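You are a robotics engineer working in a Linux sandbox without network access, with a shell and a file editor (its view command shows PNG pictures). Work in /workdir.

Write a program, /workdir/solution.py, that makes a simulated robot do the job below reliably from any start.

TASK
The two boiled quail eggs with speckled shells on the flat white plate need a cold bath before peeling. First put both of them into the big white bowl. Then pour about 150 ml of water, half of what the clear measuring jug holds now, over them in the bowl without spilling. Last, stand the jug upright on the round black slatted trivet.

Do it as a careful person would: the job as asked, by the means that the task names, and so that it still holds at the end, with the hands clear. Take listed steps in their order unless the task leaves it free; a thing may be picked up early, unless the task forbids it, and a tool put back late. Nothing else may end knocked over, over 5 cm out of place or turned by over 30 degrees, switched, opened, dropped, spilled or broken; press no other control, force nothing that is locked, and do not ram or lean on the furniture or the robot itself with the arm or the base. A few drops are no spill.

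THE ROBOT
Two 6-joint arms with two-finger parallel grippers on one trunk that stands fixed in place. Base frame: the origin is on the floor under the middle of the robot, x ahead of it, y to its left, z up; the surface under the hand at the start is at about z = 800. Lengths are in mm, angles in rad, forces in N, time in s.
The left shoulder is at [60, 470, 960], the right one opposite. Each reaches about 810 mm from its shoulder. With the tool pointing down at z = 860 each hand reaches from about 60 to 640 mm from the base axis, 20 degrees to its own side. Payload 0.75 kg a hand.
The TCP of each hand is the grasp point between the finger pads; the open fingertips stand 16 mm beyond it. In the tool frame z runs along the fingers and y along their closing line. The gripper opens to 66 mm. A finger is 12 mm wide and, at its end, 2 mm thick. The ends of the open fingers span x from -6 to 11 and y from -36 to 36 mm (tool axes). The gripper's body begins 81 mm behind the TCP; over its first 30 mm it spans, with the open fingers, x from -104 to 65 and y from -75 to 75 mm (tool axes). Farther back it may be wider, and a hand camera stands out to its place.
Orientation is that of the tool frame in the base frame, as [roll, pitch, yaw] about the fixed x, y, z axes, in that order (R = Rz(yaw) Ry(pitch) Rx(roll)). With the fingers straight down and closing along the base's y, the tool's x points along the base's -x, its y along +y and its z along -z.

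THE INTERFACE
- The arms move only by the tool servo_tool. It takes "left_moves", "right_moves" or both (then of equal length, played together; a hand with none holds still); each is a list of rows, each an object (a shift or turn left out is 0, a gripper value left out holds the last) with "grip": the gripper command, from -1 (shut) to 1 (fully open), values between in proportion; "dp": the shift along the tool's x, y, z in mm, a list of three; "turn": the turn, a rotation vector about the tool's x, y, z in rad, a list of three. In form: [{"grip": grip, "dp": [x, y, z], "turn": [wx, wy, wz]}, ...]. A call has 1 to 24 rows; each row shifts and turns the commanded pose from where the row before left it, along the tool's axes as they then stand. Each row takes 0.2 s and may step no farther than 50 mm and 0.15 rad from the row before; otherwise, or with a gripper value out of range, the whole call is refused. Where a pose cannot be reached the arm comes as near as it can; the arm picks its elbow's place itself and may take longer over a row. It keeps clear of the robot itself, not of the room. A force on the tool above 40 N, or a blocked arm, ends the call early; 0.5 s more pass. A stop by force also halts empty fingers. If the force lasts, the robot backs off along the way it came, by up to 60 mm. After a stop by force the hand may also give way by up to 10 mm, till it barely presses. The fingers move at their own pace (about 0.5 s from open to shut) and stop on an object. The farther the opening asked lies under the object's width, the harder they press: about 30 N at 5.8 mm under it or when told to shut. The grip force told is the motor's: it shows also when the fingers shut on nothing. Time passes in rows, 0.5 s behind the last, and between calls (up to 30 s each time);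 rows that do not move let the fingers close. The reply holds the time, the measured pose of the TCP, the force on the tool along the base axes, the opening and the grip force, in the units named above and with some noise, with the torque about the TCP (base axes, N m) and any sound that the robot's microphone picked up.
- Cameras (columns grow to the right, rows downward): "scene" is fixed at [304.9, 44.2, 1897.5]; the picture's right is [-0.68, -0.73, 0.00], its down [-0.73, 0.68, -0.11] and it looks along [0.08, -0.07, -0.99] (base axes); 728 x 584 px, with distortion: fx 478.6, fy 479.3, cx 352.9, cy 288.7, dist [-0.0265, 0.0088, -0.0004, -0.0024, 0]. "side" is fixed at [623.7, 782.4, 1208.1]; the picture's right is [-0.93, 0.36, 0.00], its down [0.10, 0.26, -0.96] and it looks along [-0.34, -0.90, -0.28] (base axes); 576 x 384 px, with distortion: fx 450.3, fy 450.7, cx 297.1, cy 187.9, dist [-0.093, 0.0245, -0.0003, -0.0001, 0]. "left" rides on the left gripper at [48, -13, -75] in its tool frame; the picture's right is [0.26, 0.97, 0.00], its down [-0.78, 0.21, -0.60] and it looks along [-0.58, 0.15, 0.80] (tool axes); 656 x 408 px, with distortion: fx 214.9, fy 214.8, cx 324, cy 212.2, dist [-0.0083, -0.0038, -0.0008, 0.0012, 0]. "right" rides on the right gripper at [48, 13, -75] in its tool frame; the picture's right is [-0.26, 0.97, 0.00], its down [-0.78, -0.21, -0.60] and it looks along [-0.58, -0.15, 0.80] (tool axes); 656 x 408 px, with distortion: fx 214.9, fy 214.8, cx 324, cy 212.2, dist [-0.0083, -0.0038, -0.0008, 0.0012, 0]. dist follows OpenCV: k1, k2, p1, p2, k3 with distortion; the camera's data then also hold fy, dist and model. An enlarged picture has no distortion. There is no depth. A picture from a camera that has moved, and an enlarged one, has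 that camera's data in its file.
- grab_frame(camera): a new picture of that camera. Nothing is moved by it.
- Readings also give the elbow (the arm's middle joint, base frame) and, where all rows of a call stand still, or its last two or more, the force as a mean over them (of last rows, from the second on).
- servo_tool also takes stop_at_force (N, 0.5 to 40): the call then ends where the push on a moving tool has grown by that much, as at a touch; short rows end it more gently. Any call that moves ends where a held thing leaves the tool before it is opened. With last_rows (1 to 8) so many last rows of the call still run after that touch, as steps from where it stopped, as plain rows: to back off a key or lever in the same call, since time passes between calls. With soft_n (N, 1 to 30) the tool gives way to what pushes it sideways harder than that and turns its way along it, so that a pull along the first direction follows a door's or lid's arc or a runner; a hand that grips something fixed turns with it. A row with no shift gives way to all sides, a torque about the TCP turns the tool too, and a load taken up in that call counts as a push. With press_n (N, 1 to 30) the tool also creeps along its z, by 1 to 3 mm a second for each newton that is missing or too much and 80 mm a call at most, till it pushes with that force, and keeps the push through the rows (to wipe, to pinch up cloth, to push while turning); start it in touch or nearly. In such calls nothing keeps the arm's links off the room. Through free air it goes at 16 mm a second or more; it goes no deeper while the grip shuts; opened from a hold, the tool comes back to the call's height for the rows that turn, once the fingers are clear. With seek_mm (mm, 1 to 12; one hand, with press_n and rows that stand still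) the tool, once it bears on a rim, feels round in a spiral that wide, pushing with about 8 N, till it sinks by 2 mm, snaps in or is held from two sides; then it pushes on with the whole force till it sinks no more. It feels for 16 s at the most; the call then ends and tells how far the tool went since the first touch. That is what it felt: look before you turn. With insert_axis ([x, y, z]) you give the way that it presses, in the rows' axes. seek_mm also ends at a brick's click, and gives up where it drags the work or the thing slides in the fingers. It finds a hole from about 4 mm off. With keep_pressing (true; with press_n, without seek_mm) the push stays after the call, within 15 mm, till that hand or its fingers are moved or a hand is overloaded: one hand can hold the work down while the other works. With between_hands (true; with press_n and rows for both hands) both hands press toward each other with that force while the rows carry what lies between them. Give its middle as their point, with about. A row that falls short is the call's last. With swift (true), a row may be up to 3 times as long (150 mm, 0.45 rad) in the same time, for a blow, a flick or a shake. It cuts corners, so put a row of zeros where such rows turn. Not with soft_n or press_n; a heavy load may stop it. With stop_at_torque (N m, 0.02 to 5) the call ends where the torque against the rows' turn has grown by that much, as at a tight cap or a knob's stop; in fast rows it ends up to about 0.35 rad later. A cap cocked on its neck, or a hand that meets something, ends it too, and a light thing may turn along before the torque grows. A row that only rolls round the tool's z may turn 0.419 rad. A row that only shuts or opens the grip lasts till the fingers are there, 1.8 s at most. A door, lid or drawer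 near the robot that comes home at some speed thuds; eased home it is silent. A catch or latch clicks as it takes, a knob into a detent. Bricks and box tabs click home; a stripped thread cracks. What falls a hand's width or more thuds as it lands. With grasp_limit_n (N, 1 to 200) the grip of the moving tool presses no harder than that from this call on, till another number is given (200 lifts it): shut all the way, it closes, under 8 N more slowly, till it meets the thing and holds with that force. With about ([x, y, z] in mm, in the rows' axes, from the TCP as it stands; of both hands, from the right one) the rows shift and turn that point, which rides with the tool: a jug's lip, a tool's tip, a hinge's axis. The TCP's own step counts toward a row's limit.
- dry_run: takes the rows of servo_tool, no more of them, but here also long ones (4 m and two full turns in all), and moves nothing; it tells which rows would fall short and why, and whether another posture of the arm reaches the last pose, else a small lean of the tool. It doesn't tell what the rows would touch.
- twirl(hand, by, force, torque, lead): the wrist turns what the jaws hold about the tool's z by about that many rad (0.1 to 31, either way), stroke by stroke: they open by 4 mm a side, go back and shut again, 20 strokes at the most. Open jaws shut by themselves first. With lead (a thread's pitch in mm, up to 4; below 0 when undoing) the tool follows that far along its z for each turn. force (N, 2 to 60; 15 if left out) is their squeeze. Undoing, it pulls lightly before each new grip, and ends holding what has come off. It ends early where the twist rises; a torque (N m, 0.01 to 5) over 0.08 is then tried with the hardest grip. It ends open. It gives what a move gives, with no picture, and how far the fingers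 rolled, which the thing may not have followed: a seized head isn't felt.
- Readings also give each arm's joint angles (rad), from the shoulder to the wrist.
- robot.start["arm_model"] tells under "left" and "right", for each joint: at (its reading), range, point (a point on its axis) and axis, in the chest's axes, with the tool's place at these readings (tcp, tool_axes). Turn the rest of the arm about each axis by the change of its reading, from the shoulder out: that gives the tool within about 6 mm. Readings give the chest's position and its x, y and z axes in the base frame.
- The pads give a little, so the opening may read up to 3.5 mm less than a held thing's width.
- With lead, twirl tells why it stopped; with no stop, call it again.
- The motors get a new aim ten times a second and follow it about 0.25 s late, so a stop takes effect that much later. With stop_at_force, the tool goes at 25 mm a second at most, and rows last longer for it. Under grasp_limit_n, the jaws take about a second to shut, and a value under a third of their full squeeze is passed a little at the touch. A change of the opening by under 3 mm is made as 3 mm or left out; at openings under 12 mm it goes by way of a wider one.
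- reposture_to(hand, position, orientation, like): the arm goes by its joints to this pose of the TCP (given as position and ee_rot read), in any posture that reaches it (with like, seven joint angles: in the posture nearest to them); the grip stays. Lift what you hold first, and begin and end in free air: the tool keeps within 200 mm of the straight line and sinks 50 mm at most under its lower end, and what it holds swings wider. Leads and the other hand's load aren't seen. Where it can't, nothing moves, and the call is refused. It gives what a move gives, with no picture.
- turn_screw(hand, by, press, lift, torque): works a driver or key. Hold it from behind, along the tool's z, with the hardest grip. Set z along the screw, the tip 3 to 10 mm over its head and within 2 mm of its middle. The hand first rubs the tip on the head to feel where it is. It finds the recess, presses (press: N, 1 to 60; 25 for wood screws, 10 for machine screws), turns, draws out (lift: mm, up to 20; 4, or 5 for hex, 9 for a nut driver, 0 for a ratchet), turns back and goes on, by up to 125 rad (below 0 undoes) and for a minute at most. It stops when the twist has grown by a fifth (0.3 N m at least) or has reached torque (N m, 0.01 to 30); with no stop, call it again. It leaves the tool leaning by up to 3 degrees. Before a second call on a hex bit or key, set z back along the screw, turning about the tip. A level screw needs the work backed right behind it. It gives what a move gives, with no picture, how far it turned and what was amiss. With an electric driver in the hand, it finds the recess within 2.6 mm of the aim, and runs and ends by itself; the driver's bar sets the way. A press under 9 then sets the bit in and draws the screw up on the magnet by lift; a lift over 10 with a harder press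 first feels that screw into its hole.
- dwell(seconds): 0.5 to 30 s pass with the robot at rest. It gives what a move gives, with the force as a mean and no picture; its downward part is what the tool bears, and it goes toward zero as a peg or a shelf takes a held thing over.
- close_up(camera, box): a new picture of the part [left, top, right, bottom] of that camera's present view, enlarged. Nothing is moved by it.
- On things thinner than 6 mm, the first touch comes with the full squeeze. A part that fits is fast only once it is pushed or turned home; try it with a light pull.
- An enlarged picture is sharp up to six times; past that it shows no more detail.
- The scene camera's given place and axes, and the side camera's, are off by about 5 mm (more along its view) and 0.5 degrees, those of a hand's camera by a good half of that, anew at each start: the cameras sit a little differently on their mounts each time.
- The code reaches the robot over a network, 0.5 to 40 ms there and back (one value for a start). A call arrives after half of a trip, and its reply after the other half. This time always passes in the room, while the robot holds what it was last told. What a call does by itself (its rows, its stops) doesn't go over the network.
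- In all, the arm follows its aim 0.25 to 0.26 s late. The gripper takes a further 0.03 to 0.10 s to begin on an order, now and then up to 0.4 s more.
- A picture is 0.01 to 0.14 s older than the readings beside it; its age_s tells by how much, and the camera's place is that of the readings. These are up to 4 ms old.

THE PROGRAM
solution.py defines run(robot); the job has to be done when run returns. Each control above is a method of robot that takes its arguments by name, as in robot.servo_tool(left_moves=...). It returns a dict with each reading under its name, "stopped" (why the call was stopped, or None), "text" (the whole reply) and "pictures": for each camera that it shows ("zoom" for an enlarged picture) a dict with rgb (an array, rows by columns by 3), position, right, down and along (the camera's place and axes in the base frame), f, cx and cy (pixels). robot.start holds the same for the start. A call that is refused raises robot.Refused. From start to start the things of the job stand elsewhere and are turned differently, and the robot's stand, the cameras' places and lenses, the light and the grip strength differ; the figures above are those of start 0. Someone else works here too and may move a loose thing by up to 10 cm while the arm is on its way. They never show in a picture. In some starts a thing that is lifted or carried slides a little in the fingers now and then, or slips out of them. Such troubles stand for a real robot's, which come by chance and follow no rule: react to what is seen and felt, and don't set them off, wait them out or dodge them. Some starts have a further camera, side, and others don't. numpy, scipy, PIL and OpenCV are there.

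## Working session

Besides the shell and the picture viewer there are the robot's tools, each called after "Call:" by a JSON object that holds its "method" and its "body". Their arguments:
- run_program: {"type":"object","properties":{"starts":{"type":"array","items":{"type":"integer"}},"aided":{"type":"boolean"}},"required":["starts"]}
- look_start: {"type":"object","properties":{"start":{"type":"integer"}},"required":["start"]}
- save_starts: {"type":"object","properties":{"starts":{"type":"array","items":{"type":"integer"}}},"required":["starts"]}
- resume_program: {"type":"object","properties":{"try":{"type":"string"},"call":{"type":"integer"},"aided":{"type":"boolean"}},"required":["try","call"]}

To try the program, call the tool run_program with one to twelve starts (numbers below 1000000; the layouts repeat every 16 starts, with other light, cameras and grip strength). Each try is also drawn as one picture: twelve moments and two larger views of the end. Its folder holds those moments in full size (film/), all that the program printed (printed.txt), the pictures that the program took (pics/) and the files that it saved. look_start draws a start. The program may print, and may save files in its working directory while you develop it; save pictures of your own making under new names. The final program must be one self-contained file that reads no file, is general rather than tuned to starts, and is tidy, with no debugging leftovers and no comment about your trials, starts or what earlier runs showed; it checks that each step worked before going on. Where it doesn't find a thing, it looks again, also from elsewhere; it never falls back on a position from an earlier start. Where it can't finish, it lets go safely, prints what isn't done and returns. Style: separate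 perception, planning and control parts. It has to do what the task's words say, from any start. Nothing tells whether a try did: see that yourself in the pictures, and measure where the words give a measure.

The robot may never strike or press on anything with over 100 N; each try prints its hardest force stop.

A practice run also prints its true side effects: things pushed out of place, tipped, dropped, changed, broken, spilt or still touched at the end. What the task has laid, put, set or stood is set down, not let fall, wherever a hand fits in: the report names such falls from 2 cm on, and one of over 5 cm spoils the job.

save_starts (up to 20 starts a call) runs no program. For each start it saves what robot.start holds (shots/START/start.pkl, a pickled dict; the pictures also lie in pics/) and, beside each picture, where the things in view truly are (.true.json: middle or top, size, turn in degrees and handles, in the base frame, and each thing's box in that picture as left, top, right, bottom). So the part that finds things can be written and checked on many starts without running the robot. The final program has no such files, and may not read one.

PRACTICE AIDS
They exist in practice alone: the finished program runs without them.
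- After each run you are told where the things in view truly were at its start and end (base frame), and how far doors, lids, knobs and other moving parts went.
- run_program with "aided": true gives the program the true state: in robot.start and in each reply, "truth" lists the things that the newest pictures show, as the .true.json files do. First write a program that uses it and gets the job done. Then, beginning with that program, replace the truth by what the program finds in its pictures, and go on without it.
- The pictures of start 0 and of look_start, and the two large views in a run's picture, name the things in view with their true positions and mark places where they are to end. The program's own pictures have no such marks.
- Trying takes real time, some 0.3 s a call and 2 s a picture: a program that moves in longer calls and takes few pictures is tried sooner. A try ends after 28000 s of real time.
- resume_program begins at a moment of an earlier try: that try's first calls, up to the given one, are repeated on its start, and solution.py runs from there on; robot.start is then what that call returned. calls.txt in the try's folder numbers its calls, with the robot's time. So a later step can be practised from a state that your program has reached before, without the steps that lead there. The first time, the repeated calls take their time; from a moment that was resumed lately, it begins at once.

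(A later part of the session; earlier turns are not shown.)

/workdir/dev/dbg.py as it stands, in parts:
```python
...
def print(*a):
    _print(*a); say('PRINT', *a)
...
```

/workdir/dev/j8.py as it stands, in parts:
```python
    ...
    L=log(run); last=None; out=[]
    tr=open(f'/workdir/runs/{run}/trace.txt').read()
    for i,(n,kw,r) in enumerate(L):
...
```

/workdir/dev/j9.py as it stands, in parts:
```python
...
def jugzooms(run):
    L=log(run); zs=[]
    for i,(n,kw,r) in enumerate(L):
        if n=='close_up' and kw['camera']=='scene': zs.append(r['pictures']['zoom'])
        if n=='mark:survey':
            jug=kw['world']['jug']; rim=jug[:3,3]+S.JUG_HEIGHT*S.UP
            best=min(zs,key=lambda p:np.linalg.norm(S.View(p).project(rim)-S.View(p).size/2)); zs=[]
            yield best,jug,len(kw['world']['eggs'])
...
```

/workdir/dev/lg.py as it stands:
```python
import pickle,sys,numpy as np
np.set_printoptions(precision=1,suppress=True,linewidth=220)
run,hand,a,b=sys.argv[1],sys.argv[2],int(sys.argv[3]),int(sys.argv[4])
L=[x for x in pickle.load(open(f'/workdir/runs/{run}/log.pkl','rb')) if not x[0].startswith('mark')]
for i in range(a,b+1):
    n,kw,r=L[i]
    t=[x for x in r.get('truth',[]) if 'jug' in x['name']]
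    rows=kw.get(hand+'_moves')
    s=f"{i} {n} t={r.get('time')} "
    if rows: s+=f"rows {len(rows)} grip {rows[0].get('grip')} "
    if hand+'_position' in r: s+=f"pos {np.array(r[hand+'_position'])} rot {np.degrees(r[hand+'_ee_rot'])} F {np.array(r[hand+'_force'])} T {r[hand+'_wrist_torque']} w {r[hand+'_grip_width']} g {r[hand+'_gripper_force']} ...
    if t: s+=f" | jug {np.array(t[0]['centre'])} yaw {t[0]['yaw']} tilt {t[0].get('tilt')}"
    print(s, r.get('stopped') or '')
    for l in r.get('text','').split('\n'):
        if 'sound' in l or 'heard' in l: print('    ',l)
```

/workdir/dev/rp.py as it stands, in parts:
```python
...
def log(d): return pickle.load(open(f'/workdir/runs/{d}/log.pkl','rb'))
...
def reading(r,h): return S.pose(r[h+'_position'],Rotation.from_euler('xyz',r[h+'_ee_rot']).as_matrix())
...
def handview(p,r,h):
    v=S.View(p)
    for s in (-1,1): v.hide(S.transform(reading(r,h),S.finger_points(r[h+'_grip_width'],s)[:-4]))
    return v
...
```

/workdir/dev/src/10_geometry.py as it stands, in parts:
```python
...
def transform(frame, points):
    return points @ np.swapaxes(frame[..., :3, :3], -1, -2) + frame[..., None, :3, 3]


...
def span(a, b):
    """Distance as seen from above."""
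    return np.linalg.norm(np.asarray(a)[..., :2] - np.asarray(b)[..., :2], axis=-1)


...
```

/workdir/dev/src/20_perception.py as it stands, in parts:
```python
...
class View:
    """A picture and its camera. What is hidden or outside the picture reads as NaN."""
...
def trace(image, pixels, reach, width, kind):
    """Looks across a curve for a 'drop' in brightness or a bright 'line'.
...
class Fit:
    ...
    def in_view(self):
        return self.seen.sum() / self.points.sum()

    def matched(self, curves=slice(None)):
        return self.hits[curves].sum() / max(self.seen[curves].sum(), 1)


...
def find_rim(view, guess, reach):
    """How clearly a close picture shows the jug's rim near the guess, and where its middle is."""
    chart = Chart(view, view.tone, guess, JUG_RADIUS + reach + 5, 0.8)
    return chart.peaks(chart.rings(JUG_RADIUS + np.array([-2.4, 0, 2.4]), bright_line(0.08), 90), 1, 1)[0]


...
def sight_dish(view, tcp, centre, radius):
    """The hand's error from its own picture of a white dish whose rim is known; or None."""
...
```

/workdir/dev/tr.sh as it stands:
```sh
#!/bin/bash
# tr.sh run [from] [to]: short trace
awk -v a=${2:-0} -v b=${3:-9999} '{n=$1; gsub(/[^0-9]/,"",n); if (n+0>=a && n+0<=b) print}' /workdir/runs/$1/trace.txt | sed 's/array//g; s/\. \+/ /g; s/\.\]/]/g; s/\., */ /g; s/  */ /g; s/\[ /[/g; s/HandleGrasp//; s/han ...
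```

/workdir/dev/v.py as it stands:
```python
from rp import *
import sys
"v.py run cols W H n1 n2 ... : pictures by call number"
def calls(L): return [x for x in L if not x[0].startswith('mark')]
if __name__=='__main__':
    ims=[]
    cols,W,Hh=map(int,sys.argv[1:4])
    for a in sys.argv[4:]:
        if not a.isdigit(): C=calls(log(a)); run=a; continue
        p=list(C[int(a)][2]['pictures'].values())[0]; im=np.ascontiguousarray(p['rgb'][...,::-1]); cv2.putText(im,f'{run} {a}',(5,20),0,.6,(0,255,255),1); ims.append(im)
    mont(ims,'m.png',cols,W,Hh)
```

```bash
cd /workdir/dev; ./tr.sh 034_start225 66 125; echo; ./tr.sh 034_start221 0 125
```

```text
[67] reach [369 185 950] miss [0.8 -1.7 7.9] [-1.5 -1 -0 ] lag [1 -1 14] w 37.6
[74] SURVEY bowl [369 164 898] plate [379 404 818] trivet [612 134 818] jug [366 -115 800] -62 eggs [([374 185]), ([357 151])] cups 2
[74] PLAN 5.46 ('right', side=1, pitch=0.96, skew=0.0, flip=False) pour None rest [325 -42 800] 30 h 935.0
[77] error right [-3 12.3 3 ] [-2 -1.8 -0.3] at [209 -77 1074]
[77] content 276
[78] reach [275 -56 1015] miss [0.4 1.1 -4.4] [0.4 0.5 0.1] lag [0 1 -4] w 27.9
[80] reach [275 -56 925] miss [-2.6 1.1 5.9] [0.4 -0 0.2] lag [-5 -1 2] w 27.9
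[81] error right [0.6 11 -1.1] [-0.9 -2.6 -0.4] at [281 -59 915]
[81] content 276
[84] reach [320 -32 889] miss [1.6 -0.2 -0.7] [0.3 0.2 -0.3] lag [-0 4 1] w 27.9
[86] closed 9.9
[87] reach [320 -32 924] miss [-1 8.2 18.8] [2.5 -1.9 1.2] lag [-1 7 26] w 10.1
[88] STOP stopped in row 10 (right hand): the held thing left the tool; the commanded pose is now the measured one
[88] PRINT AGAIN the right arm was stopped.
[95] SURVEY bowl [369 164 898] plate [379 404 818] trivet [612 133 818] jug [358 -58 800] -83 eggs [([374 185]), ([358 151])] cups 2
[95] PLAN NONE
[95] PRINT AGAIN the jug cannot be reached or brought to its place.
[101] SURVEY bowl [369 164 898] plate [379 404 818] trivet [612 133 818] jug [357 -58 800] -83 eggs [([374 185]), ([358 151])] cups 2
[101] PLAN NONE
[101] PRINT AGAIN the jug cannot be reached or brought to its place.
[107] SURVEY bowl [369 164 898] plate [379 404 818] trivet [612 134 818] jug [357 -58 800] -83 eggs [([374 185]), ([358 151])] cups 2
[107] PLAN NONE
[107] PRINT AGAIN the jug cannot be reached or brought to its place.
[113] SURVEY bowl [369 164 898] plate [379 404 818] trivet [612 133 818] jug [357 -58 800] -83 eggs [([374 185]), ([358 151])] cups 2
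[113] PLAN NONE
[113] PRINT AGAIN the jug cannot be reached or brought to its place.
[119] SURVEY bowl [369 164 898] plate [379 404 818] trivet [612 134 818] jug [357 -58 800] -83 eggs [([374 185]), ([358 151])] cups 2
[119] PLAN NONE
[119] PRINT AGAIN the jug cannot be reached or brought to its place.
[119] PRINT Not done: the water is not poured; the jug is not on the trivet.

[3] seat left True [0.6 -1.3 0.1]
[6] seat right True [-0.2 -0.6 -1.5]
[11] SURVEY bowl [372 157 898] plate [381 409 818] trivet [694 133 818] jug [354 -152 800] -103 eggs [([436 437]), ([380 393])] cups 2
[11] PICK left [380 393 819] 2.4 0
[16] error left [3.2 3.8 -4.1] [0.4 -1 0 ] at [382 396 951]
[16] egg shift [-0.7 -0.7 0 ] -3
[18] reach [378 393 870] miss [-1.3 0.7 -0.4] [0.1 0.1 0.3] lag [-2 0 -4] w 44.0
[19] egg shift [1.3 -2.3 0 ] -1
[21] reach [379 391 852] miss [1.2 1.1 4.5] [-0.1 -0.4 -0.2] lag [-2 3 1] w 44.0
[23] reach [379 391 828] miss [0.1 1.1 -1.4] [-0 0.1 0.4] lag [-2 4 -3] w 44.0
[25] closed 25.6
[26] reach [379 390 950] miss [0.7 0.1 1.7] [-0.1 -1.8 0.2] lag [1 0 9] w 25.6
[28] error left [-2 -1.5 -4.3] [-0.9 -1.7 0.1] at [355 141 1010]
[30] reach [357 139 944] miss [0 -0.8 -1.6] [-0 0 0.3] lag [-0 1 -5] w 25.6
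[31] bowl moved False
[34] reach [357 139 850] miss [1 0.7 -0.2] [-0.1 0 0.1] lag [-2 1 -4] w 25.6
[36] reach [357 139 832] miss [1.5 0.3 0 ] [0 -0.1 -0.1] lag [-1 2 -4] w 25.6
[38] reach [356 139 950] miss [2 -0.2 8.5] [-1.6 -1.6 -0.1] lag [2 -0 15] w 37.7
[45] SURVEY bowl [372 157 898] plate [381 409 818] trivet [694 133 818] jug [354 -152 800] -103 eggs [([357 142]), ([436 437])] cups 2
[45] PICK left [436 437 819] 6.5 0.25
[48] error left [-1.8 -1.7 1.3] [1.3 -2.8 -0.1] at [424 428 956]
[48] egg shift [-2.9 -4 0 ] -2
[50] reach [433 433 870] miss [-1.3 2 -1 ] [0.1 0.3 0.1] lag [-2 4 -4] w 43.5
[51] egg shift [-1.3 -4.3 0 ] -3
[52] reach [432 428 852] miss [-0.5 -2.4 0.3] [0.1 -0.1 0.1] lag [-3 2 -4] w 43.5
[54] reach [432 428 828] miss [-0 -0.3 -0.8] [0.1 -0.1 -0.1] lag [-3 2 -4] w 43.5
[56] closed 26.3
[57] reach [431 429 950] miss [2.5 0.2 5.9] [-0.3 -2.1 -0.1] lag [2 0 13] w 26.3
[59] PRINT AGAIN the dish is not under the hand.
[61] bowl moved False
[63] PRINT AGAIN the dish is not under the hand.
[65] bowl moved False
[67] PRINT AGAIN the dish is not under the hand.
[69] bowl moved False
[71] error left [4.3 2.7 -0.9] [0.5 -1.1 -0.1] at [432 429 941]
[74] reach [432 429 849] miss [-0.2 0.5 0.5] [0.1 -0 -0.1] lag [-3 2 -3] w 26.3
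[76] reach [432 429 831] miss [-0.3 0.2 -1.3] [0 -0.1 0 ] lag [-3 3 -4] w 26.3
[78] reach [432 429 950] miss [2.1 1.4 6.1] [-0 -1.8 0.3] lag [2 1 13] w 38.4
[84] SURVEY bowl [372 157 898] plate [381 409 818] trivet [694 133 818] jug [354 -152 800] -103 eggs [([357 142]), ([434 438])] cups 2
[84] PICK left [434 438 819] 6.28 0.25
[87] error left [-3.5 0 2.4] [1.1 -3.3 0 ] at [423 428 958]
[87] egg shift [-4.1 -2.4 0 ] 7
[89] reach [430 435 870] miss [-1.4 1.8 -0.3] [-0.2 -0.2 -0 ] lag [-2 3 -3] w 44.2
[90] egg shift [-1.3 -4.6 0 ] 1
[91] reach [429 431 852] miss [-1.4 -0.7 -1 ] [-0 -0 -0.5] lag [-4 3 -4] w 44.2
[93] reach [429 431 828] miss [-0.3 -0.7 -1 ] [-0.1 0.1 -0.1] lag [-4 3 -5] w 44.2
[95] closed 26.0
[96] reach [429 432 950] miss [4.1 -2.3 4.2] [-0.1 -1.8 0.1] lag [3 -2 11] w 26.0
[98] PRINT AGAIN the dish is not under the hand.
[100] bowl moved False
[102] PRINT AGAIN the dish is not under the hand.
[104] bowl moved False
[106] PRINT AGAIN the dish is not under the hand.
[108] bowl moved False
[110] error left [7.4 3 -1.4] [0.1 -0.6 0 ] at [434 430 940]
[113] reach [429 431 849] miss [0.5 1.4 -0.4] [0.3 -0.3 0.4] lag [-2 4 -5] w 26.0
[115] reach [429 431 831] miss [-1.7 -0.7 -0.8] [-0.2 -0.1 0.1] lag [-4 2 -5] w 26.0
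[117] reach [431 432 950] miss [3.5 -1.4 4.7] [0.1 -1.8 -0.1] lag [3 -1 12] w 37.9
[118] PRINT Not done: the eggs are not both in the bowl; the water is not poured; the jug is not on the trivet.
```

```bash
cd /workdir/dev; ./tr.sh 034_start216 100 145; echo; ./tr.sh 034_start218 66 110; echo;  ./tr.sh 034_start209 66 220 | grep -v water
```

```text
[100] reach [373 -112 832] miss [1.2 -0.5 0.9] [0.1 0.1 -0 ] lag [-0 -2 -6] w 25.9
[102] reach [372 -112 950] miss [2.1 1.5 5.7] [1.8 -1.2 0.1] lag [2 1 13] w 38.1
[109] SURVEY bowl [374 -137 898] plate [381 104 818] trivet [694 -211 818] jug [328 -427 800] 160 eggs [([385 -162]), ([366 -119])] cups 2
[109] PLAN 1.50 ('right', side=-1, pitch=0.87, skew=0.0, flip=False) pour 120 rest [694 -211 818] 70 h 935.0
[113] PRINT AGAIN the jug is not to be seen where it was.
[121] SURVEY bowl [374 -137 898] plate [381 104 818] trivet [694 -211 818] jug [328 -427 800] 160 eggs [([385 -162]), ([366 -119])] cups 2
[121] PLAN 2.42 ('right', side=1, pitch=0.87, skew=0.0, flip=True) pour 15 rest [694 -211 818] -30 h 935.0
[124] error right [-0.3 -1.5 -8.2] [3.9 2 -2.3] at [432 -413 971]
[124] content 299
[125] reach [433 -413 979] miss [-1.9 -0 2.6] [-0.9 -0.2 0.2] lag [-1 -0 2] w 28.1
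[127] reach [433 -413 929] miss [1.1 -0.9 0.3] [0.2 -0.1 0 ] lag [0 -1 -3] w 28.1
[128] error right [-2 -2.5 -8.1] [3.8 2.5 -2.7] at [431 -413 929]
[128] content 299
[131] reach [418 -457 889] miss [-0.1 0.5 0.1] [0.3 -0.3 -0.2] lag [1 -2 4] w 28.1
[133] closed 10.0
[134] reach [418 -457 924] miss [3.8 0.1 2.6] [0.4 -1.1 0.7] lag [3 0 14] w 10.0
[138] water 0 
[138] before [-2 -2.5 -8.1] [3.8 2.5 -2.7]
[139] held [-2 -2.5 -8.1] [3.8 2.5 -2.7] 
[143] water 0 

[66] reach [386 -155 850] miss [1.5 0.5 0.7] [-0 -0 0.1] lag [-2 2 -4] w 26.5
[68] reach [386 -155 832] miss [-0.1 -1.3 -0.2] [-0.1 0.1 0 ] lag [-2 1 -4] w 26.5
[70] reach [386 -154 950] miss [1.1 2.6 9.9] [1.2 -1.7 -0.3] lag [1 2 16] w 37.4
[78] SURVEY bowl [367 -141 898] plate [377 99 818] trivet [689 -187 818] jug [369 -440 800] 89 eggs [([374 -153]), ([344 -124])] cups 2
[78] PLAN 2.60 ('right', side=-1, pitch=0.96, skew=0.0, flip=False) pour 75 rest [689 -187 818] 60 h 935.0
[82] PRINT AGAIN the jug is not to be seen where it was.
[90] SURVEY bowl [367 -141 898] plate [377 99 818] trivet [689 -187 818] jug [369 -440 800] 89 eggs [([374 -153]), ([344 -124])] cups 2
[90] PLAN 3.27 ('right', side=-1, pitch=0.96, skew=0.0, flip=True) pour 165 rest [689 -187 818] 120 h 873.0
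[95] error right [-3.4 -4.5 -4 ] [-3.7 0.4 1.8] at [312 -537 967]
[95] content 308
[96] reach [315 -534 975] miss [2.1 -0.6 8.6] [-1.3 -1 -0.3] lag [2 -0 7] w 27.7
[98] reach [315 -534 925] miss [-1.1 -0.1 -1.2] [0 0.5 0.2] lag [-2 0 -1] w 27.7
[99] error right [-5.1 -3 -5.5] [-3.8 1 2.1] at [314 -532 924]
[99] content 308
[102] reach [366 -535 889] miss [-0.6 -0.1 0.2] [-0.2 -0.3 -0.2] lag [2 -0 3] w 27.7
[104] closed 9.4
[105] reach [366 -535 924] miss [3.4 -2.7 3.2] [-0.2 -2.2 -0.8] lag [3 -2 15] w 9.8
[109] water 0 
[109] before [-5.1 -3 -5.5] [-3.8 1 2.1]
[110] held [-5.1 -3 -5.5] [-3.8 1 2.1] 

[66] reach [354 141 832] miss [0.1 0.7 -0.5] [-0.1 -0.2 -0.5] lag [-2 -0 -6] w 25.8
[68] reach [355 140 950] miss [0.7 -2.5 8.1] [-2 -1.4 0.1] lag [1 -2 15] w 37.6
[76] SURVEY bowl [369 158 898] plate [379 396 818] trivet [611 129 818] jug [367 -116 800] -62 eggs [([390 180]), ([358 142])] cups 2
[76] PLAN 5.59 ('right', side=1, pitch=0.87, skew=0.0, flip=False) pour None rest [325 -48 800] 0 h 935.0
[79] error right [0.8 8.5 1.3] [-1.4 -1.6 0.2] at [216 -82 1077]
[79] content 292
[80] reach [279 -56 1019] miss [0.9 2.3 1.2] [0.7 0.1 -0.2] lag [1 2 1] w 28.1
[82] reach [279 -56 929] miss [-0.8 0.2 -0.1] [-0.5 0.4 0 ] lag [-2 1 -2] w 28.1
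[83] error right [2.5 7.8 -0.9] [-0.7 -2.1 0.1] at [281 -57 927]
[83] content 292
[86] reach [320 -34 889] miss [-0.2 -0.8 -0.2] [0 -0.1 -0.1] lag [-0 4 2] w 28.1
[88] closed 9.9
[89] reach [320 -34 924] miss [0.2 7.2 18.6] [2.3 -1.4 1.2] lag [0 6 26] w 9.9
[91] bowl moved False
[92] follow_up False 
[95] reach [231 -49 934] miss [-0.6 0.8 -4.7] [-0.6 0.1 0.2] lag [-1 1 3] w 9.9
[96] bowl moved False
[97] follow_up False 
[97] before [2.5 7.8 -0.9] [-0.7 -2.1 0.1]
[98] held [2.8 5.8 -0.9] [-0.7 -2.1 0.1] 
[99] reach [231 -49 921] miss [-1.9 1.4 0.4] [-0.2 0.3 0.5] lag [-2 3 4] w 9.9
[110] let go at [326 -37 802] lag [-2 3 0] 
[113] reach [230 -92 927] miss [-1.2 -0.5 0.5] [0.1 -0.2 -0.1] lag [-3 1 13] w 27.7
[114] reach [230 -92 977] miss [-0.5 2.2 3.9] [0.4 -0.4 0.4] lag [-3 3 16] w 27.7
[121] SURVEY bowl [369 158 898] plate [379 396 818] trivet [611 129 818] jug [326 -43 800] -2 eggs [([390 180]), ([358 142])] cups 2
[121] PLAN 2.03 ('left', side=-1, pitch=0.96, skew=0.0, flip=False) pour -15 rest [611 129 818] 80 h 873.0
[124] error left [6 2.5 2.1] [-3.1 2.3 1.2] at [239 86 1076]
[124] content 290
[125] reach [233 12 1015] miss [-1.2 -6.1 -0.3] [-0.4 0 0.1] lag [-1 -5 -0] w 28.9
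[127] reach [233 12 925] miss [-0.5 0.6 -0.4] [0.3 0.2 -0 ] lag [-3 -1 -5] w 28.9
[128] error left [14.2 5.8 6.3] [-3 1.5 1.4] at [242 15 929]
[128] content 290
[132] reach [231 -39 889] miss [-1.7 1.7 -3 ] [0.4 0.5 -0.3] lag [-4 -2 -5] w 28.9
[134] closed 9.5
[135] reach [231 -39 924] miss [0.4 -6.6 17.8] [-3.5 -2.2 -0.4] lag [0 -5 26] w 10.3
[138] before [14.2 5.8 6.3] [-3 1.5 1.4]
[139] held [15.3 -9.1 6.3] [-3 1.5 1.4] 
[185] bowl moved False
[186] follow_up False 
[190] reach [593 36 952] miss [-0.6 -0 0.4] [0.2 0.1 0 ] lag [-2 -3 7] w 9.1
[191] bowl moved False
[192] follow_up False 
[192] before [15.3 -9.1 6.3] [-3 1.5 1.4]
[193] held [15.3 -9.1 6.3] [-3 1.5 1.4] 
[195] reach [593 36 939] miss [-0.4 -0.1 -0.4] [0 0.4 -0.2] lag [-3 -3 3] w 9.1
[203] let go at [615 123 834] lag [-3 -3 0] 
[206] reach [542 40 957] miss [-2.1 1.6 0.9] [-0.6 0 -0.2] lag [-5 -2 20] w 27.7
[207] reach [542 40 1007] miss [2 0.2 6.7] [-0.4 -0.4 0.3] lag [-3 -1 26] w 27.7
[213] SURVEY bowl [369 158 898] plate [379 396 818] trivet [611 129 818] jug [595 156 818] 79 eggs [] cups 2
[213] PRINT Done, with about 146 of 290 ml in the bowl.
```

```bash
cd /workdir/dev; python lg.py 034_start225 right 84 90; python v.py 3 656 408 034_start221 28 59 63 67 98 48 034_start216 113 034_start218 82 034_start225 77
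```

```text
84 servo_tool t=149.8 rows 3 grip None pos [317.4 -42.8 890.9] rot [ 177.1   53.2 -153.5] F [ -7.6 -12.9   7. ] T [-0.17, -0.24, -0.53] w 27.9 g 0.0 
85 servo_tool t=150.7 rows 1 grip -1.0 pos [318.1 -41.7 891.1] rot [ 177.2   53.2 -153.2] F [ -5.9 -13.1   4.7] T [-0.2, -0.24, -0.05] w 9.9 g 24.3 
86 dwell t=151.8 pos [318.2 -41.6 891.1] rot [ 177.2   53.1 -153.3] F [ -5.4 -11.4   4.5] T [-0.38, -0.18, -0.12] w 9.9 g 24.1 
87 servo_tool t=153.9 rows 8 grip None pos [320.  -51.2 906.4] rot [-173.1   50.1 -146.9] F [  2.3  -0.4 -15.8] T [0.57, 0.39, 0.34] w 10.1 g 24.0 
88 servo_tool t=156.9 rows 15 grip None pos [319.6 -40.2 992.1] rot [-172.3   52.5 -144.7] F [-2.4 -2.7 -0.5] T [0.04, -0.09, 0.08] w 0.0 g 18.7 stopped in row 10 (right hand): the held thing left the tool; the commanded pose is now the measured one
89 servo_tool t=162.3 rows 24 grip None pos [  35.9 -178.2 1119.9] rot [179.2  -1.5 -16.5] F [ 0.2  2.1 -8.1] T [0.33, -0.02, -0.03] w 0.0 g 19.0 
90 grab_frame t=None  
```

View /workdir/dev/m.png

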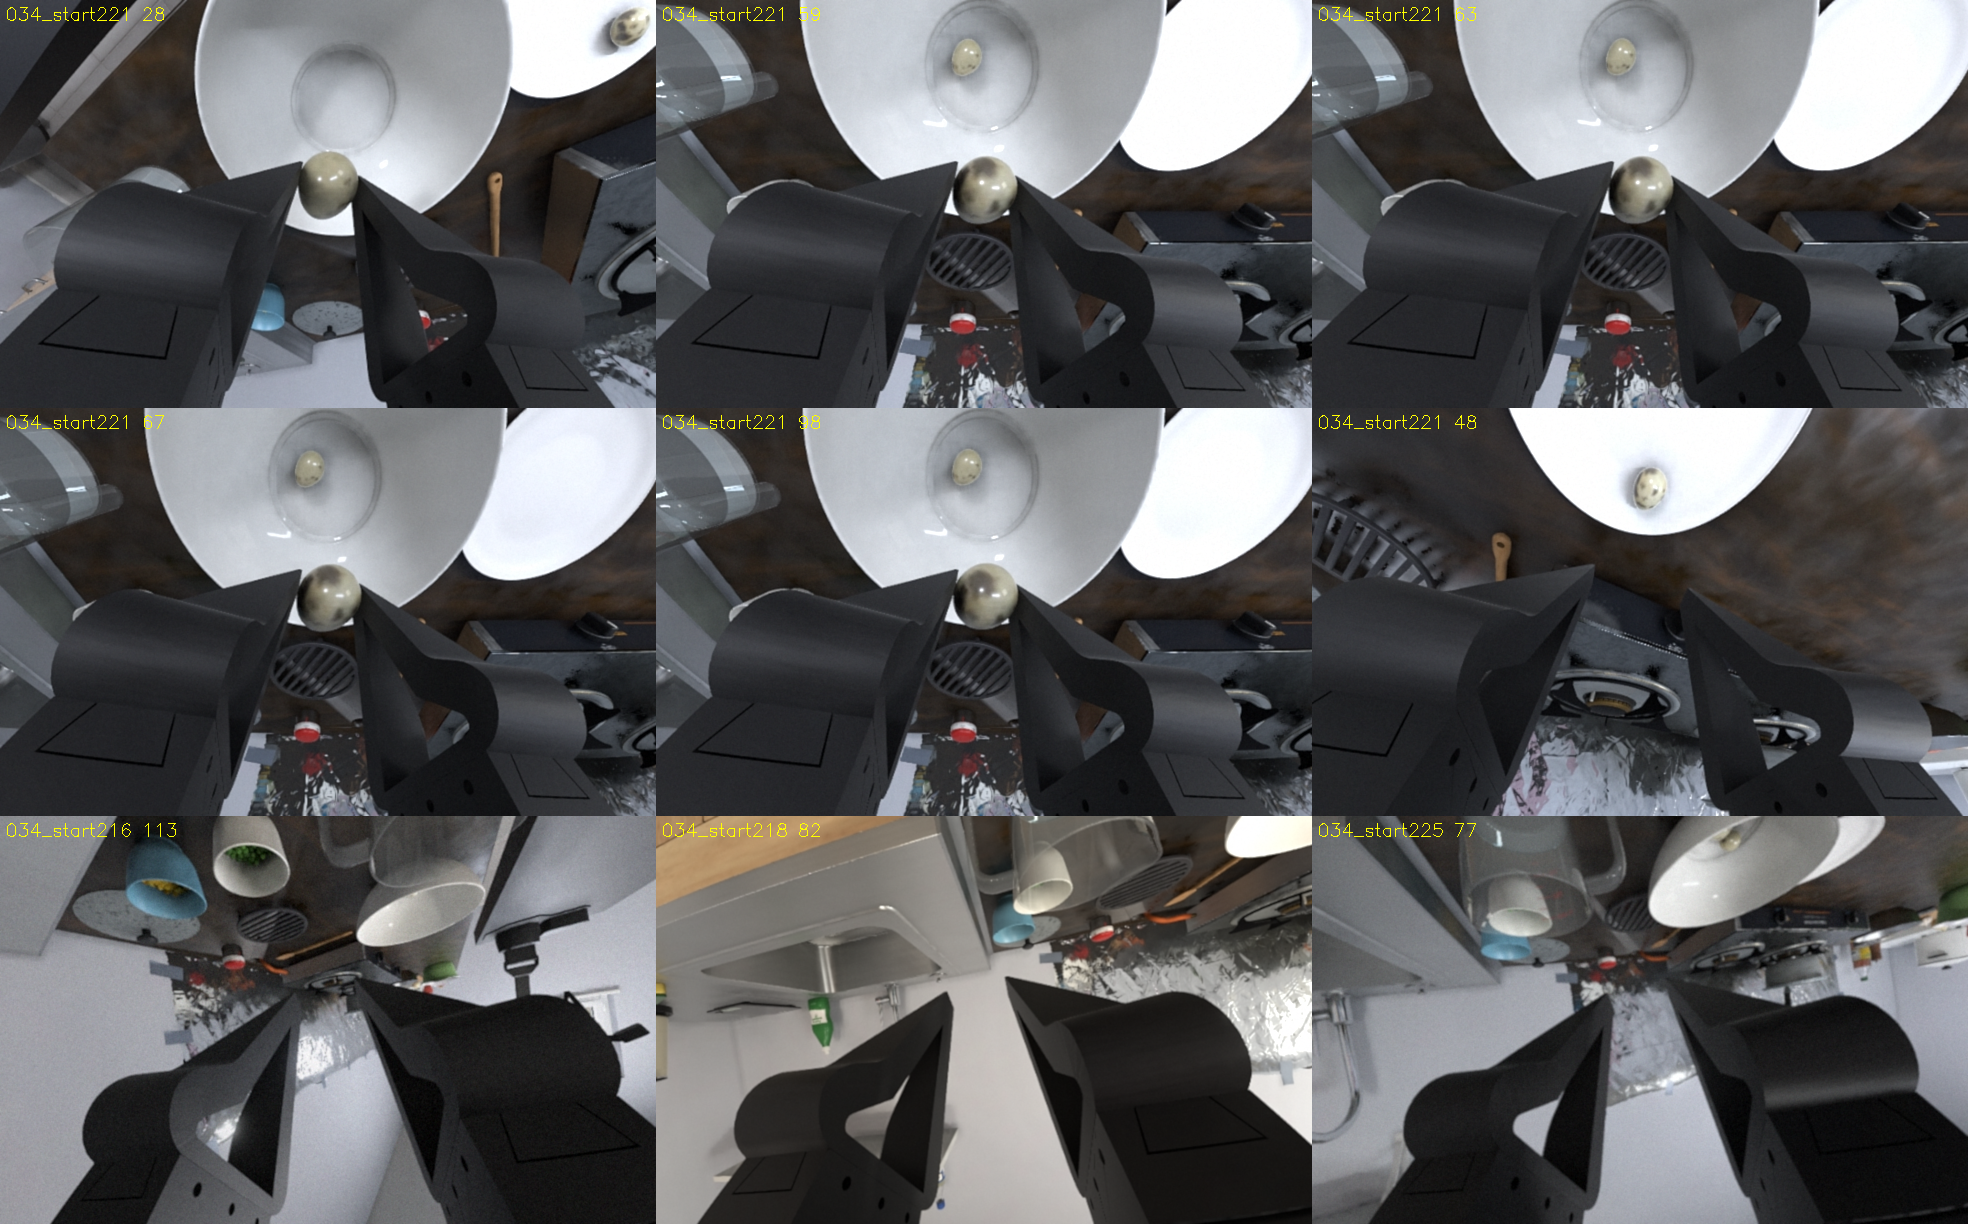

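```bash
cd /workdir/dev; cat > d1.py <<'EOF'
from v import *
import sys
def dish_looks(run):
    L=log(run); last=None
    for i,(n,kw,r) in enumerate(L):
        if 'left_position' in r: last=r
        if n=='mark:dish':
            h=kw['hand']; p=L[i-1][2]['pictures'][h]; rd=reading(last,h)
            yield kw,p,handview(p,last,h),rd
if __name__=='__main__':
  orig=S.fit_curves; fits=[]
  def fc(*a,**k): f=orig(*a,**k); fits.append(f); return f
  S.fit_curves=fc
  for run in sys.argv[1:]:
    o=[]
    for kw,p,v,rd in dish_looks(run):
        r=S.sight_dish(v,rd[:3,3],kw['centre'],kw['radius']); f=max(fits,key=lambda f:f.hits.sum()); fits.clear()
        o.append(f"{'B' if kw['radius']>110 else 'p'}{'' if kw['ok'] else '!'} {f.in_view():.2f}/{f.matched():.2f}")
    print(run,'  '.join(o))
EOF
python d1.py $(cd ../runs; ls -d 031* 034*)
cat > h1.py <<'EOF'
from v import *
import sys,re
def helds(run):
    L=log(run)
    for i,(n,kw,r) in enumerate(L):
        if n=='mark:held': yield kw['jug'],L[i+1][2]['pictures']['zoom']
if __name__=='__main__':
  for run in sys.argv[1:]:
    o=[]
    for jug,p in helds(run):
        rim=S.transform(jug,S.JUG_HEIGHT*S.UP)[0]; c,seen=S.find_rim(S.View(p),rim,40); o.append(f'{c:.2f} {(seen-rim)[:2].round()}')
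    tr=open(f'/workdir/runs/{run}/trace.txt').read()
    W=[kw['world'] for n,kw,r in log(run) if n=='mark:survey'][-1]
    print(run,' | '.join(o),' final off',S.span(W['jug'][:3,3],W['trivet']).round())
EOF
python h1.py $(cd ../runs; ls -d 031* 034*)
```

```text
031_start100 p 0.56/1.00  B 0.47/0.95  p 0.51/0.98  B 0.56/0.91
031_start101 p 0.58/0.76  B 0.40/0.86  p 0.77/0.90  B 0.46/0.76
031_start102 p 0.63/1.00  B 0.36/0.82  p 0.54/0.94  B 0.39/1.00
031_start103 p 0.61/0.93  B 0.48/0.99  p 0.71/1.00  B 0.56/0.92
031_start104 p 0.59/1.00  B 0.39/1.00  p 0.68/1.00  p 0.48/0.82  p 0.62/1.00  B 0.36/0.75
031_start105 p 0.59/1.00  B 0.44/0.79  p 0.43/1.00  B 0.39/0.84
031_start106 p 0.56/1.00  B 0.37/0.84  p 0.51/1.00  B 0.37/0.76
031_start107 p 0.54/1.00  B 0.44/0.86  p 0.54/0.96  B 0.38/0.94
031_start108 p 0.47/1.00  B 0.41/0.86  p 0.58/1.00  B 0.37/0.85
031_start109 p 0.58/0.80  B 0.42/0.82  p 0.69/0.86  B 0.38/0.71
031_start110 p 0.52/0.96  B 0.52/0.88  p 0.57/1.00  B 0.57/0.92
031_start111 p 0.71/0.95  B 0.40/0.89  p 0.71/1.00  B 0.42/0.84
034_start208 p 0.57/0.89  B 0.52/0.84  p 0.62/0.86  B 0.44/1.00
034_start209 p 0.71/0.80  B 0.38/0.84  p 0.60/1.00  B 0.41/0.80
034_start210 p 0.64/1.00  B 0.37/0.84  p 0.58/1.00  B 0.44/0.90
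034_start211 p 0.59/1.00  B 0.44/0.91  p 0.49/1.00  B 0.48/0.85
034_start213 p 0.58/0.76  B 0.44/0.81  p 0.78/0.89  B 0.40/0.71
034_start216 p 0.57/1.00  B 0.37/0.85  p 0.57/0.86  p 0.47/0.89  p 0.71/1.00  B 0.36/0.71
034_start218 p 0.56/1.00  B 0.40/1.00  p 0.59/1.00  B 0.34/0.81
034_start221 p 0.61/0.83  B 0.43/0.84  p 0.48/1.00  B! 0.38/0.58  B! 0.39/0.59  B! 0.38/0.61  p 0.49/1.00  p 0.47/1.00  B! 0.38/0.63  B! 0.38/0.63  B! 0.38/0.63  p 0.48/1.00
034_start224 p 0.56/0.95  B 0.50/0.87  p 0.60/0.81  B 0.53/1.00
034_start225 p 0.71/0.78  B 0.44/0.78  p 0.58/1.00  B 0.44/0.90
034_start226 p 0.63/1.00  B 0.37/0.80  p 0.61/1.00  B 0.37/0.71
034_start227 p 0.60/1.00  B 0.51/0.89  p 0.47/1.00  B 0.46/0.87
031_start100 0.10 [ 2. -3.] | 0.66 [ 4. -4.]  final off 3.0
031_start101 0.11 [  0. -58.] | 0.71 [9. 4.] | 0.71 [-4. -0.]  final off 5.0
031_start102 0.19 [-4. -1.] | 0.35 [-4. -7.]  final off 9.0
031_start103 0.24 [ 0. -2.] | 0.24 [-4. -4.]  final off 4.0
031_start104 0.13 [-4. -4.] | 0.68 [ -9. -12.]  final off 0.0
031_start105 0.20 [16. 12.] | 0.44 [ 9. 14.]  final off 9.0
031_start106 0.29 [-7.  8.] | 0.65 [8. 4.]  final off 16.0
031_start107 0.17 [24.  9.] | 0.49 [20. 15.]  final off 13.0
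031_start108 0.10 [87. 47.] | 0.54 [2. 8.]  final off 10.0
031_start109 0.61 [-3. -1.] | 0.41 [6. 6.] | 0.59 [-8.  3.]  final off 6.0
031_start110 0.41 [ 2. -2.] | 0.71 [ 2. -3.]  final off 12.0
031_start111 0.14 [-5. -1.] | 0.56 [-8. -4.]  final off 1.0
034_start208 0.07 [-56. -29.] | 0.58 [4. 3.]  final off 13.0
034_start209 0.36 [ 0. -2.] | 0.32 [  1. -15.] | 0.19 [-4. 20.]  final off 31.0
034_start210 0.27 [  4. -15.] | 0.38 [ 6. -8.]  final off 5.0
034_start211 0.20 [-1.  3.] | 0.75 [-2.  5.]  final off 6.0
034_start213 0.08 [-10.  42.] | 0.76 [ 6. -2.] | 0.46 [-4.  8.]  final off 11.0
034_start216 0.08 [-92. -21.] | 0.33 [22.  2.]  final off 9.0
034_start218 0.06 [ 60. -88.] | 0.69 [2. 4.]  final off 10.0
034_start221   final off 444.0
034_start224 0.12 [ 8. 12.] | 0.34 [-1.  8.]  final off 29.0
034_start225   final off 319.0
034_start226 0.19 [  4. -13.] | 0.64 [  8. -15.]  final off 4.0
034_start227 0.22 [3. 0.] | 0.51 [-4. -0.]  final off 9.0
```

```bash
cd /workdir/dev; wc -l src/*; cat src/00_head.py src/10_geometry.py
```

```text
   55 src/00_head.py
  162 src/10_geometry.py
  488 src/20_perception.py
  540 src/30_planning.py
  614 src/40_control.py
 1859 total
"""Put two quail eggs into a bowl, pour half of a jug of water over them, stand the jug on a trivet.

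Parts: geometry, perception, planning, control. Lengths are in mm, angles in rad, volumes in ml.
Poses are 4 x 4 matrices in the base frame.
"""
import itertools
from collections import Counter
from contextlib import contextmanager, suppress
from dataclasses import dataclass, field, replace
from functools import cache

import cv2
import numpy as np
from scipy.ndimage import correlate1d, map_coordinates
from scipy.optimize import least_squares
from scipy.spatial.transform import Rotation

# Sizes of the things. The jug's frame has its origin under the jug's axis and x toward the spout.
COUNTER = 800.0
PLATE_RADIUS, PLATE_RIM, PLATE_FLOOR = 99.3, 818.5, 805.5
BOWL_RADIUS, BOWL_RIM, BOWL_FLOOR = 124.0, 898.5, 807.5
CUP_RADIUS, CUP_RIM = 47.5, 874.0
TRIVET_RADIUS, TRIVET_TOP, SLAT_PITCH = 90.0, 818.0, 21.0
EGG_COUNT, EGG_LENGTH, EGG_WIDTH = 2, 34.0, 27.0
JUG_RADIUS, JUG_BASE_RADIUS, JUG_HEIGHT, SPOUT_LENGTH = 58.65, 49.0, 144.0, 11.55
HANDLE_RADIUS, HANDLE_THICKNESS, HANDLE_WIDTH, HANDLE_END = 94.6, 9.0, 27.0, 30.0
HANDLE_TOP, HANDLE_TOP_WIDTH, PINCH_HEIGHT = 132.0, 22.0, 88.0
LIP = np.array([JUG_RADIUS + SPOUT_LENGTH, 0.0, JUG_HEIGHT])

# Outlines seen from above, as (distance from the axis, height).
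PLATE_PROFILE = [(0, PLATE_FLOOR), (62, PLATE_FLOOR), (76, 812), (97, 820), (100, 820), (101, COUNTER)]
BOWL_PROFILE = [(0, BOWL_FLOOR), (52, BOWL_FLOOR), (73, 825), (100, 857), (121, 900), (125, 900), (126, COUNTER)]

# The sink unit and the stove as blocks: (middle, from midway between the dishes; half width; top).
FITTINGS = [((293, -835, 0), 300, 862), ((516, 428, 0), 356, 915)]

# Water: the jug's inside, and what the bowl holds with two eggs in it, as (radius of the calm water's edge, volume).
# Rippled water has no meniscus, so its edge looks narrower.
JUG_FLOOR, JUG_FLOOR_RADIUS, JUG_TAPER = 4.0, 47.35, 0.065
BOWL_CONTENT, MENISCUS = [(54, 25), (60, 62), (64.2, 91), (70, 136), (75.4, 184), (86, 300)], 5.0
PORTION = 150.0
JUG_WEIGHT = {'full': 4.5, 'half': 3.0}  # N

# The robot.
SHOULDERS = {'left': np.array([60.0, 470.0, 960.0]), 'right': np.array([60.0, -470.0, 960.0])}
OTHER_HAND = {'left': 'right', 'right': 'left'}
UPPER_ARM, FOREARM, HAND_LENGTH, ELBOW_BEND = 305.9, 300.0, 199.8, 0.1968
FULL_REACH, EASY_REACH = 599.0, 582.0  # from the shoulder to the wrist
ARM_WEIGHTS = (8.4, 8.3, 3.8)  # N, lumped at the elbow, the wrist and the TCP
SHOULDER_STRENGTH = 10.1  # N m, the load that a shoulder lifts with ease
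STAND_FRONT, STAND_TOP = 205.0, 840.0
FULL_OPENING = 66.0
UP = np.array([0.0, 0.0, 1.0])


# ---------------------------------------------------------------------------------------------
# Geometry
# ---------------------------------------------------------------------------------------------

def rot(axis, angle):
    """Rotation matrix (or one for each angle) about 'x', 'y' or 'z'."""
    return Rotation.from_rotvec(np.multiply.outer(angle, np.eye(3)['xyz'.index(axis)])).as_matrix()


def rotation(vector):
    return Rotation.from_rotvec(vector).as_matrix()


def rotation_vector(matrix):
    return Rotation.from_matrix(matrix).as_rotvec()


def pose(position=(0, 0, 0), axes=np.eye(3)):
    result = np.eye(4)
    result[:3, :3], result[:3, 3] = axes, position
    return result


def shifted(frame, shift):
    return pose(shift) @ frame


def plus(frame, change):
    """The pose changed by a shift and a turn about its own origin, both along the base axes."""
    return pose(frame[:3, 3] + change[:3], rotation(change[3:]) @ frame[:3, :3])


def difference(frame, other):
    return np.r_[frame[:3, 3] - other[:3, 3], rotation_vector(frame[:3, :3] @ other[:3, :3].T)]


def turned_about(point, axes):
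    """The motion that turns by `axes` and leaves `point` in its place."""
    return pose(point - axes @ point, axes)


def transform(frame, points):
    return points @ np.swapaxes(frame[..., :3, :3], -1, -2) + frame[..., None, :3, 3]


def pointing_down(heading, pitch=0.0):
    """Tool axes with the fingers swung by `pitch` from straight down toward `heading`."""
    return rot('z', heading) @ rot('y', -pitch) @ np.diag([-1.0, 1.0, -1.0])


def wrap(angle):
    return (angle + np.pi) % (2 * np.pi) - np.pi


def bearing(vector):
    return np.arctan2(vector[..., 1], vector[..., 0])


def direction(angle):
    return np.stack([np.cos(angle), np.sin(angle), np.zeros_like(angle, dtype=float)], -1)


def span(a, b):
    """Distance as seen from above."""
    return np.linalg.norm(np.asarray(a)[..., :2] - np.asarray(b)[..., :2], axis=-1)


def at_height(point, z):
    return np.array([point[0], point[1], z], float)


def nearer_to(point, other, distance):
    """The point, drawn level toward the other until it is no farther from it than `distance`."""
    return point + at_height(other - point, 0) * max(0.0, 1 - distance / (span(point, other) + 1e-9))


def angles(count):
    return np.linspace(-np.pi, np.pi, count, endpoint=False)


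def circle(centre, radius, count=120):
    return centre + radius * direction(angles(count))


def line(start, goal, step=25.0, turn=0.1):
    """Poses on the straight way from `start` (left out) to `goal`."""
    shift, swing = goal[:3, 3] - start[:3, 3], rotation_vector(start[:3, :3].T @ goal[:3, :3])
    count = max(1, int(np.ceil(max(np.linalg.norm(shift) / step, np.linalg.norm(swing) / turn))))
    return [pose(start[:3, 3] + t * shift, start[:3, :3] @ rotation(t * swing))
            for t in np.arange(1, count + 1) / count]


def eased(way, step, turn):
    """Poses along a way, at most `step` and `turn` apart, that gather speed and lose it again gently."""
    changes = np.array([difference(b, a) for a, b in zip(way, way[1:])])
    sizes = np.maximum(np.linalg.norm(changes[:, :3], axis=1) / step, np.linalg.norm(changes[:, 3:], axis=1) / turn)
    marks = np.r_[0, np.cumsum(sizes + 1e-6)]
    rows = np.arange(int(marks[-1]) + 4)
    progress = np.cumsum(np.minimum(4, np.minimum(rows, rows[::-1]) + 1))
    places = np.interp(progress / progress[-1] * marks[-1], marks, np.arange(len(way)))
    stretches = np.minimum(places.astype(int), len(way) - 2)
    return [plus(way[i], (place - i) * changes[i]) for place, i in zip(places, stretches)]


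@dataclass
class Egg:
    centre: np.ndarray
    yaw: float


@dataclass
class World:
    """The middle of each thing's rim or top, the jug's pose, and the poses at which a hand has failed to take hold."""
    bowl: np.ndarray = None
    plate: np.ndarray = None
    trivet: np.ndarray = None
    jug: np.ndarray = None
    cups: list = field(default_factory=list)
    eggs: list = field(default_factory=list)
    failures: list = field(default_factory=list)

    def doubt(self, hand, frame):
        """How often that hand has failed to take hold at about that pose."""
        offs = [difference(frame, failed) for failed_hand, failed in self.failures if failed_hand == hand]
        return sum(np.linalg.norm(off[:3]) < 25 and np.linalg.norm(off[3:]) < 0.4 for off in offs)

    def is_laid_out(self):
        return all(thing is not None for thing in (self.bowl, self.plate, self.trivet, self.jug))

    @property
    def middle(self):
        return (self.bowl + self.plate) / 2

    def in_bowl(self, egg):
        return span(egg.centre, self.bowl) < BOWL_RADIUS - 45

    def is_free(self, point, room):
        """Whether a place on the counter has that much room to its front edge and to all things but the jug."""
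        things = [(self.bowl, BOWL_RADIUS), (self.plate, PLATE_RADIUS), (self.trivet, TRIVET_RADIUS)]
        things += [(cup, CUP_RADIUS) for cup in self.cups]
        front = self.middle[0] - BOWL_RADIUS + 3
        return point[0] > front + room and all(span(point, axis) > radius + room for axis, radius in things)

    def dish_near(self, point):
        """The middle and the radius of the rim of the nearer dish, or None."""
        dishes = [dish for dish in ((self.plate, PLATE_RADIUS), (self.bowl, BOWL_RADIUS)) if dish[0] is not None]
        return min(dishes, key=lambda dish: span(dish[0], point), default=None)


def water_radius(level):
    return JUG_FLOOR_RADIUS + JUG_TAPER * (level - JUG_FLOOR)


def jug_content(level):
    return np.pi * water_radius((JUG_FLOOR + level) / 2) ** 2 * (level - JUG_FLOOR) / 1000


def level_for(content):
    levels = np.linspace(JUG_FLOOR, JUG_HEIGHT)
    return np.interp(content, jug_content(levels), levels)
```

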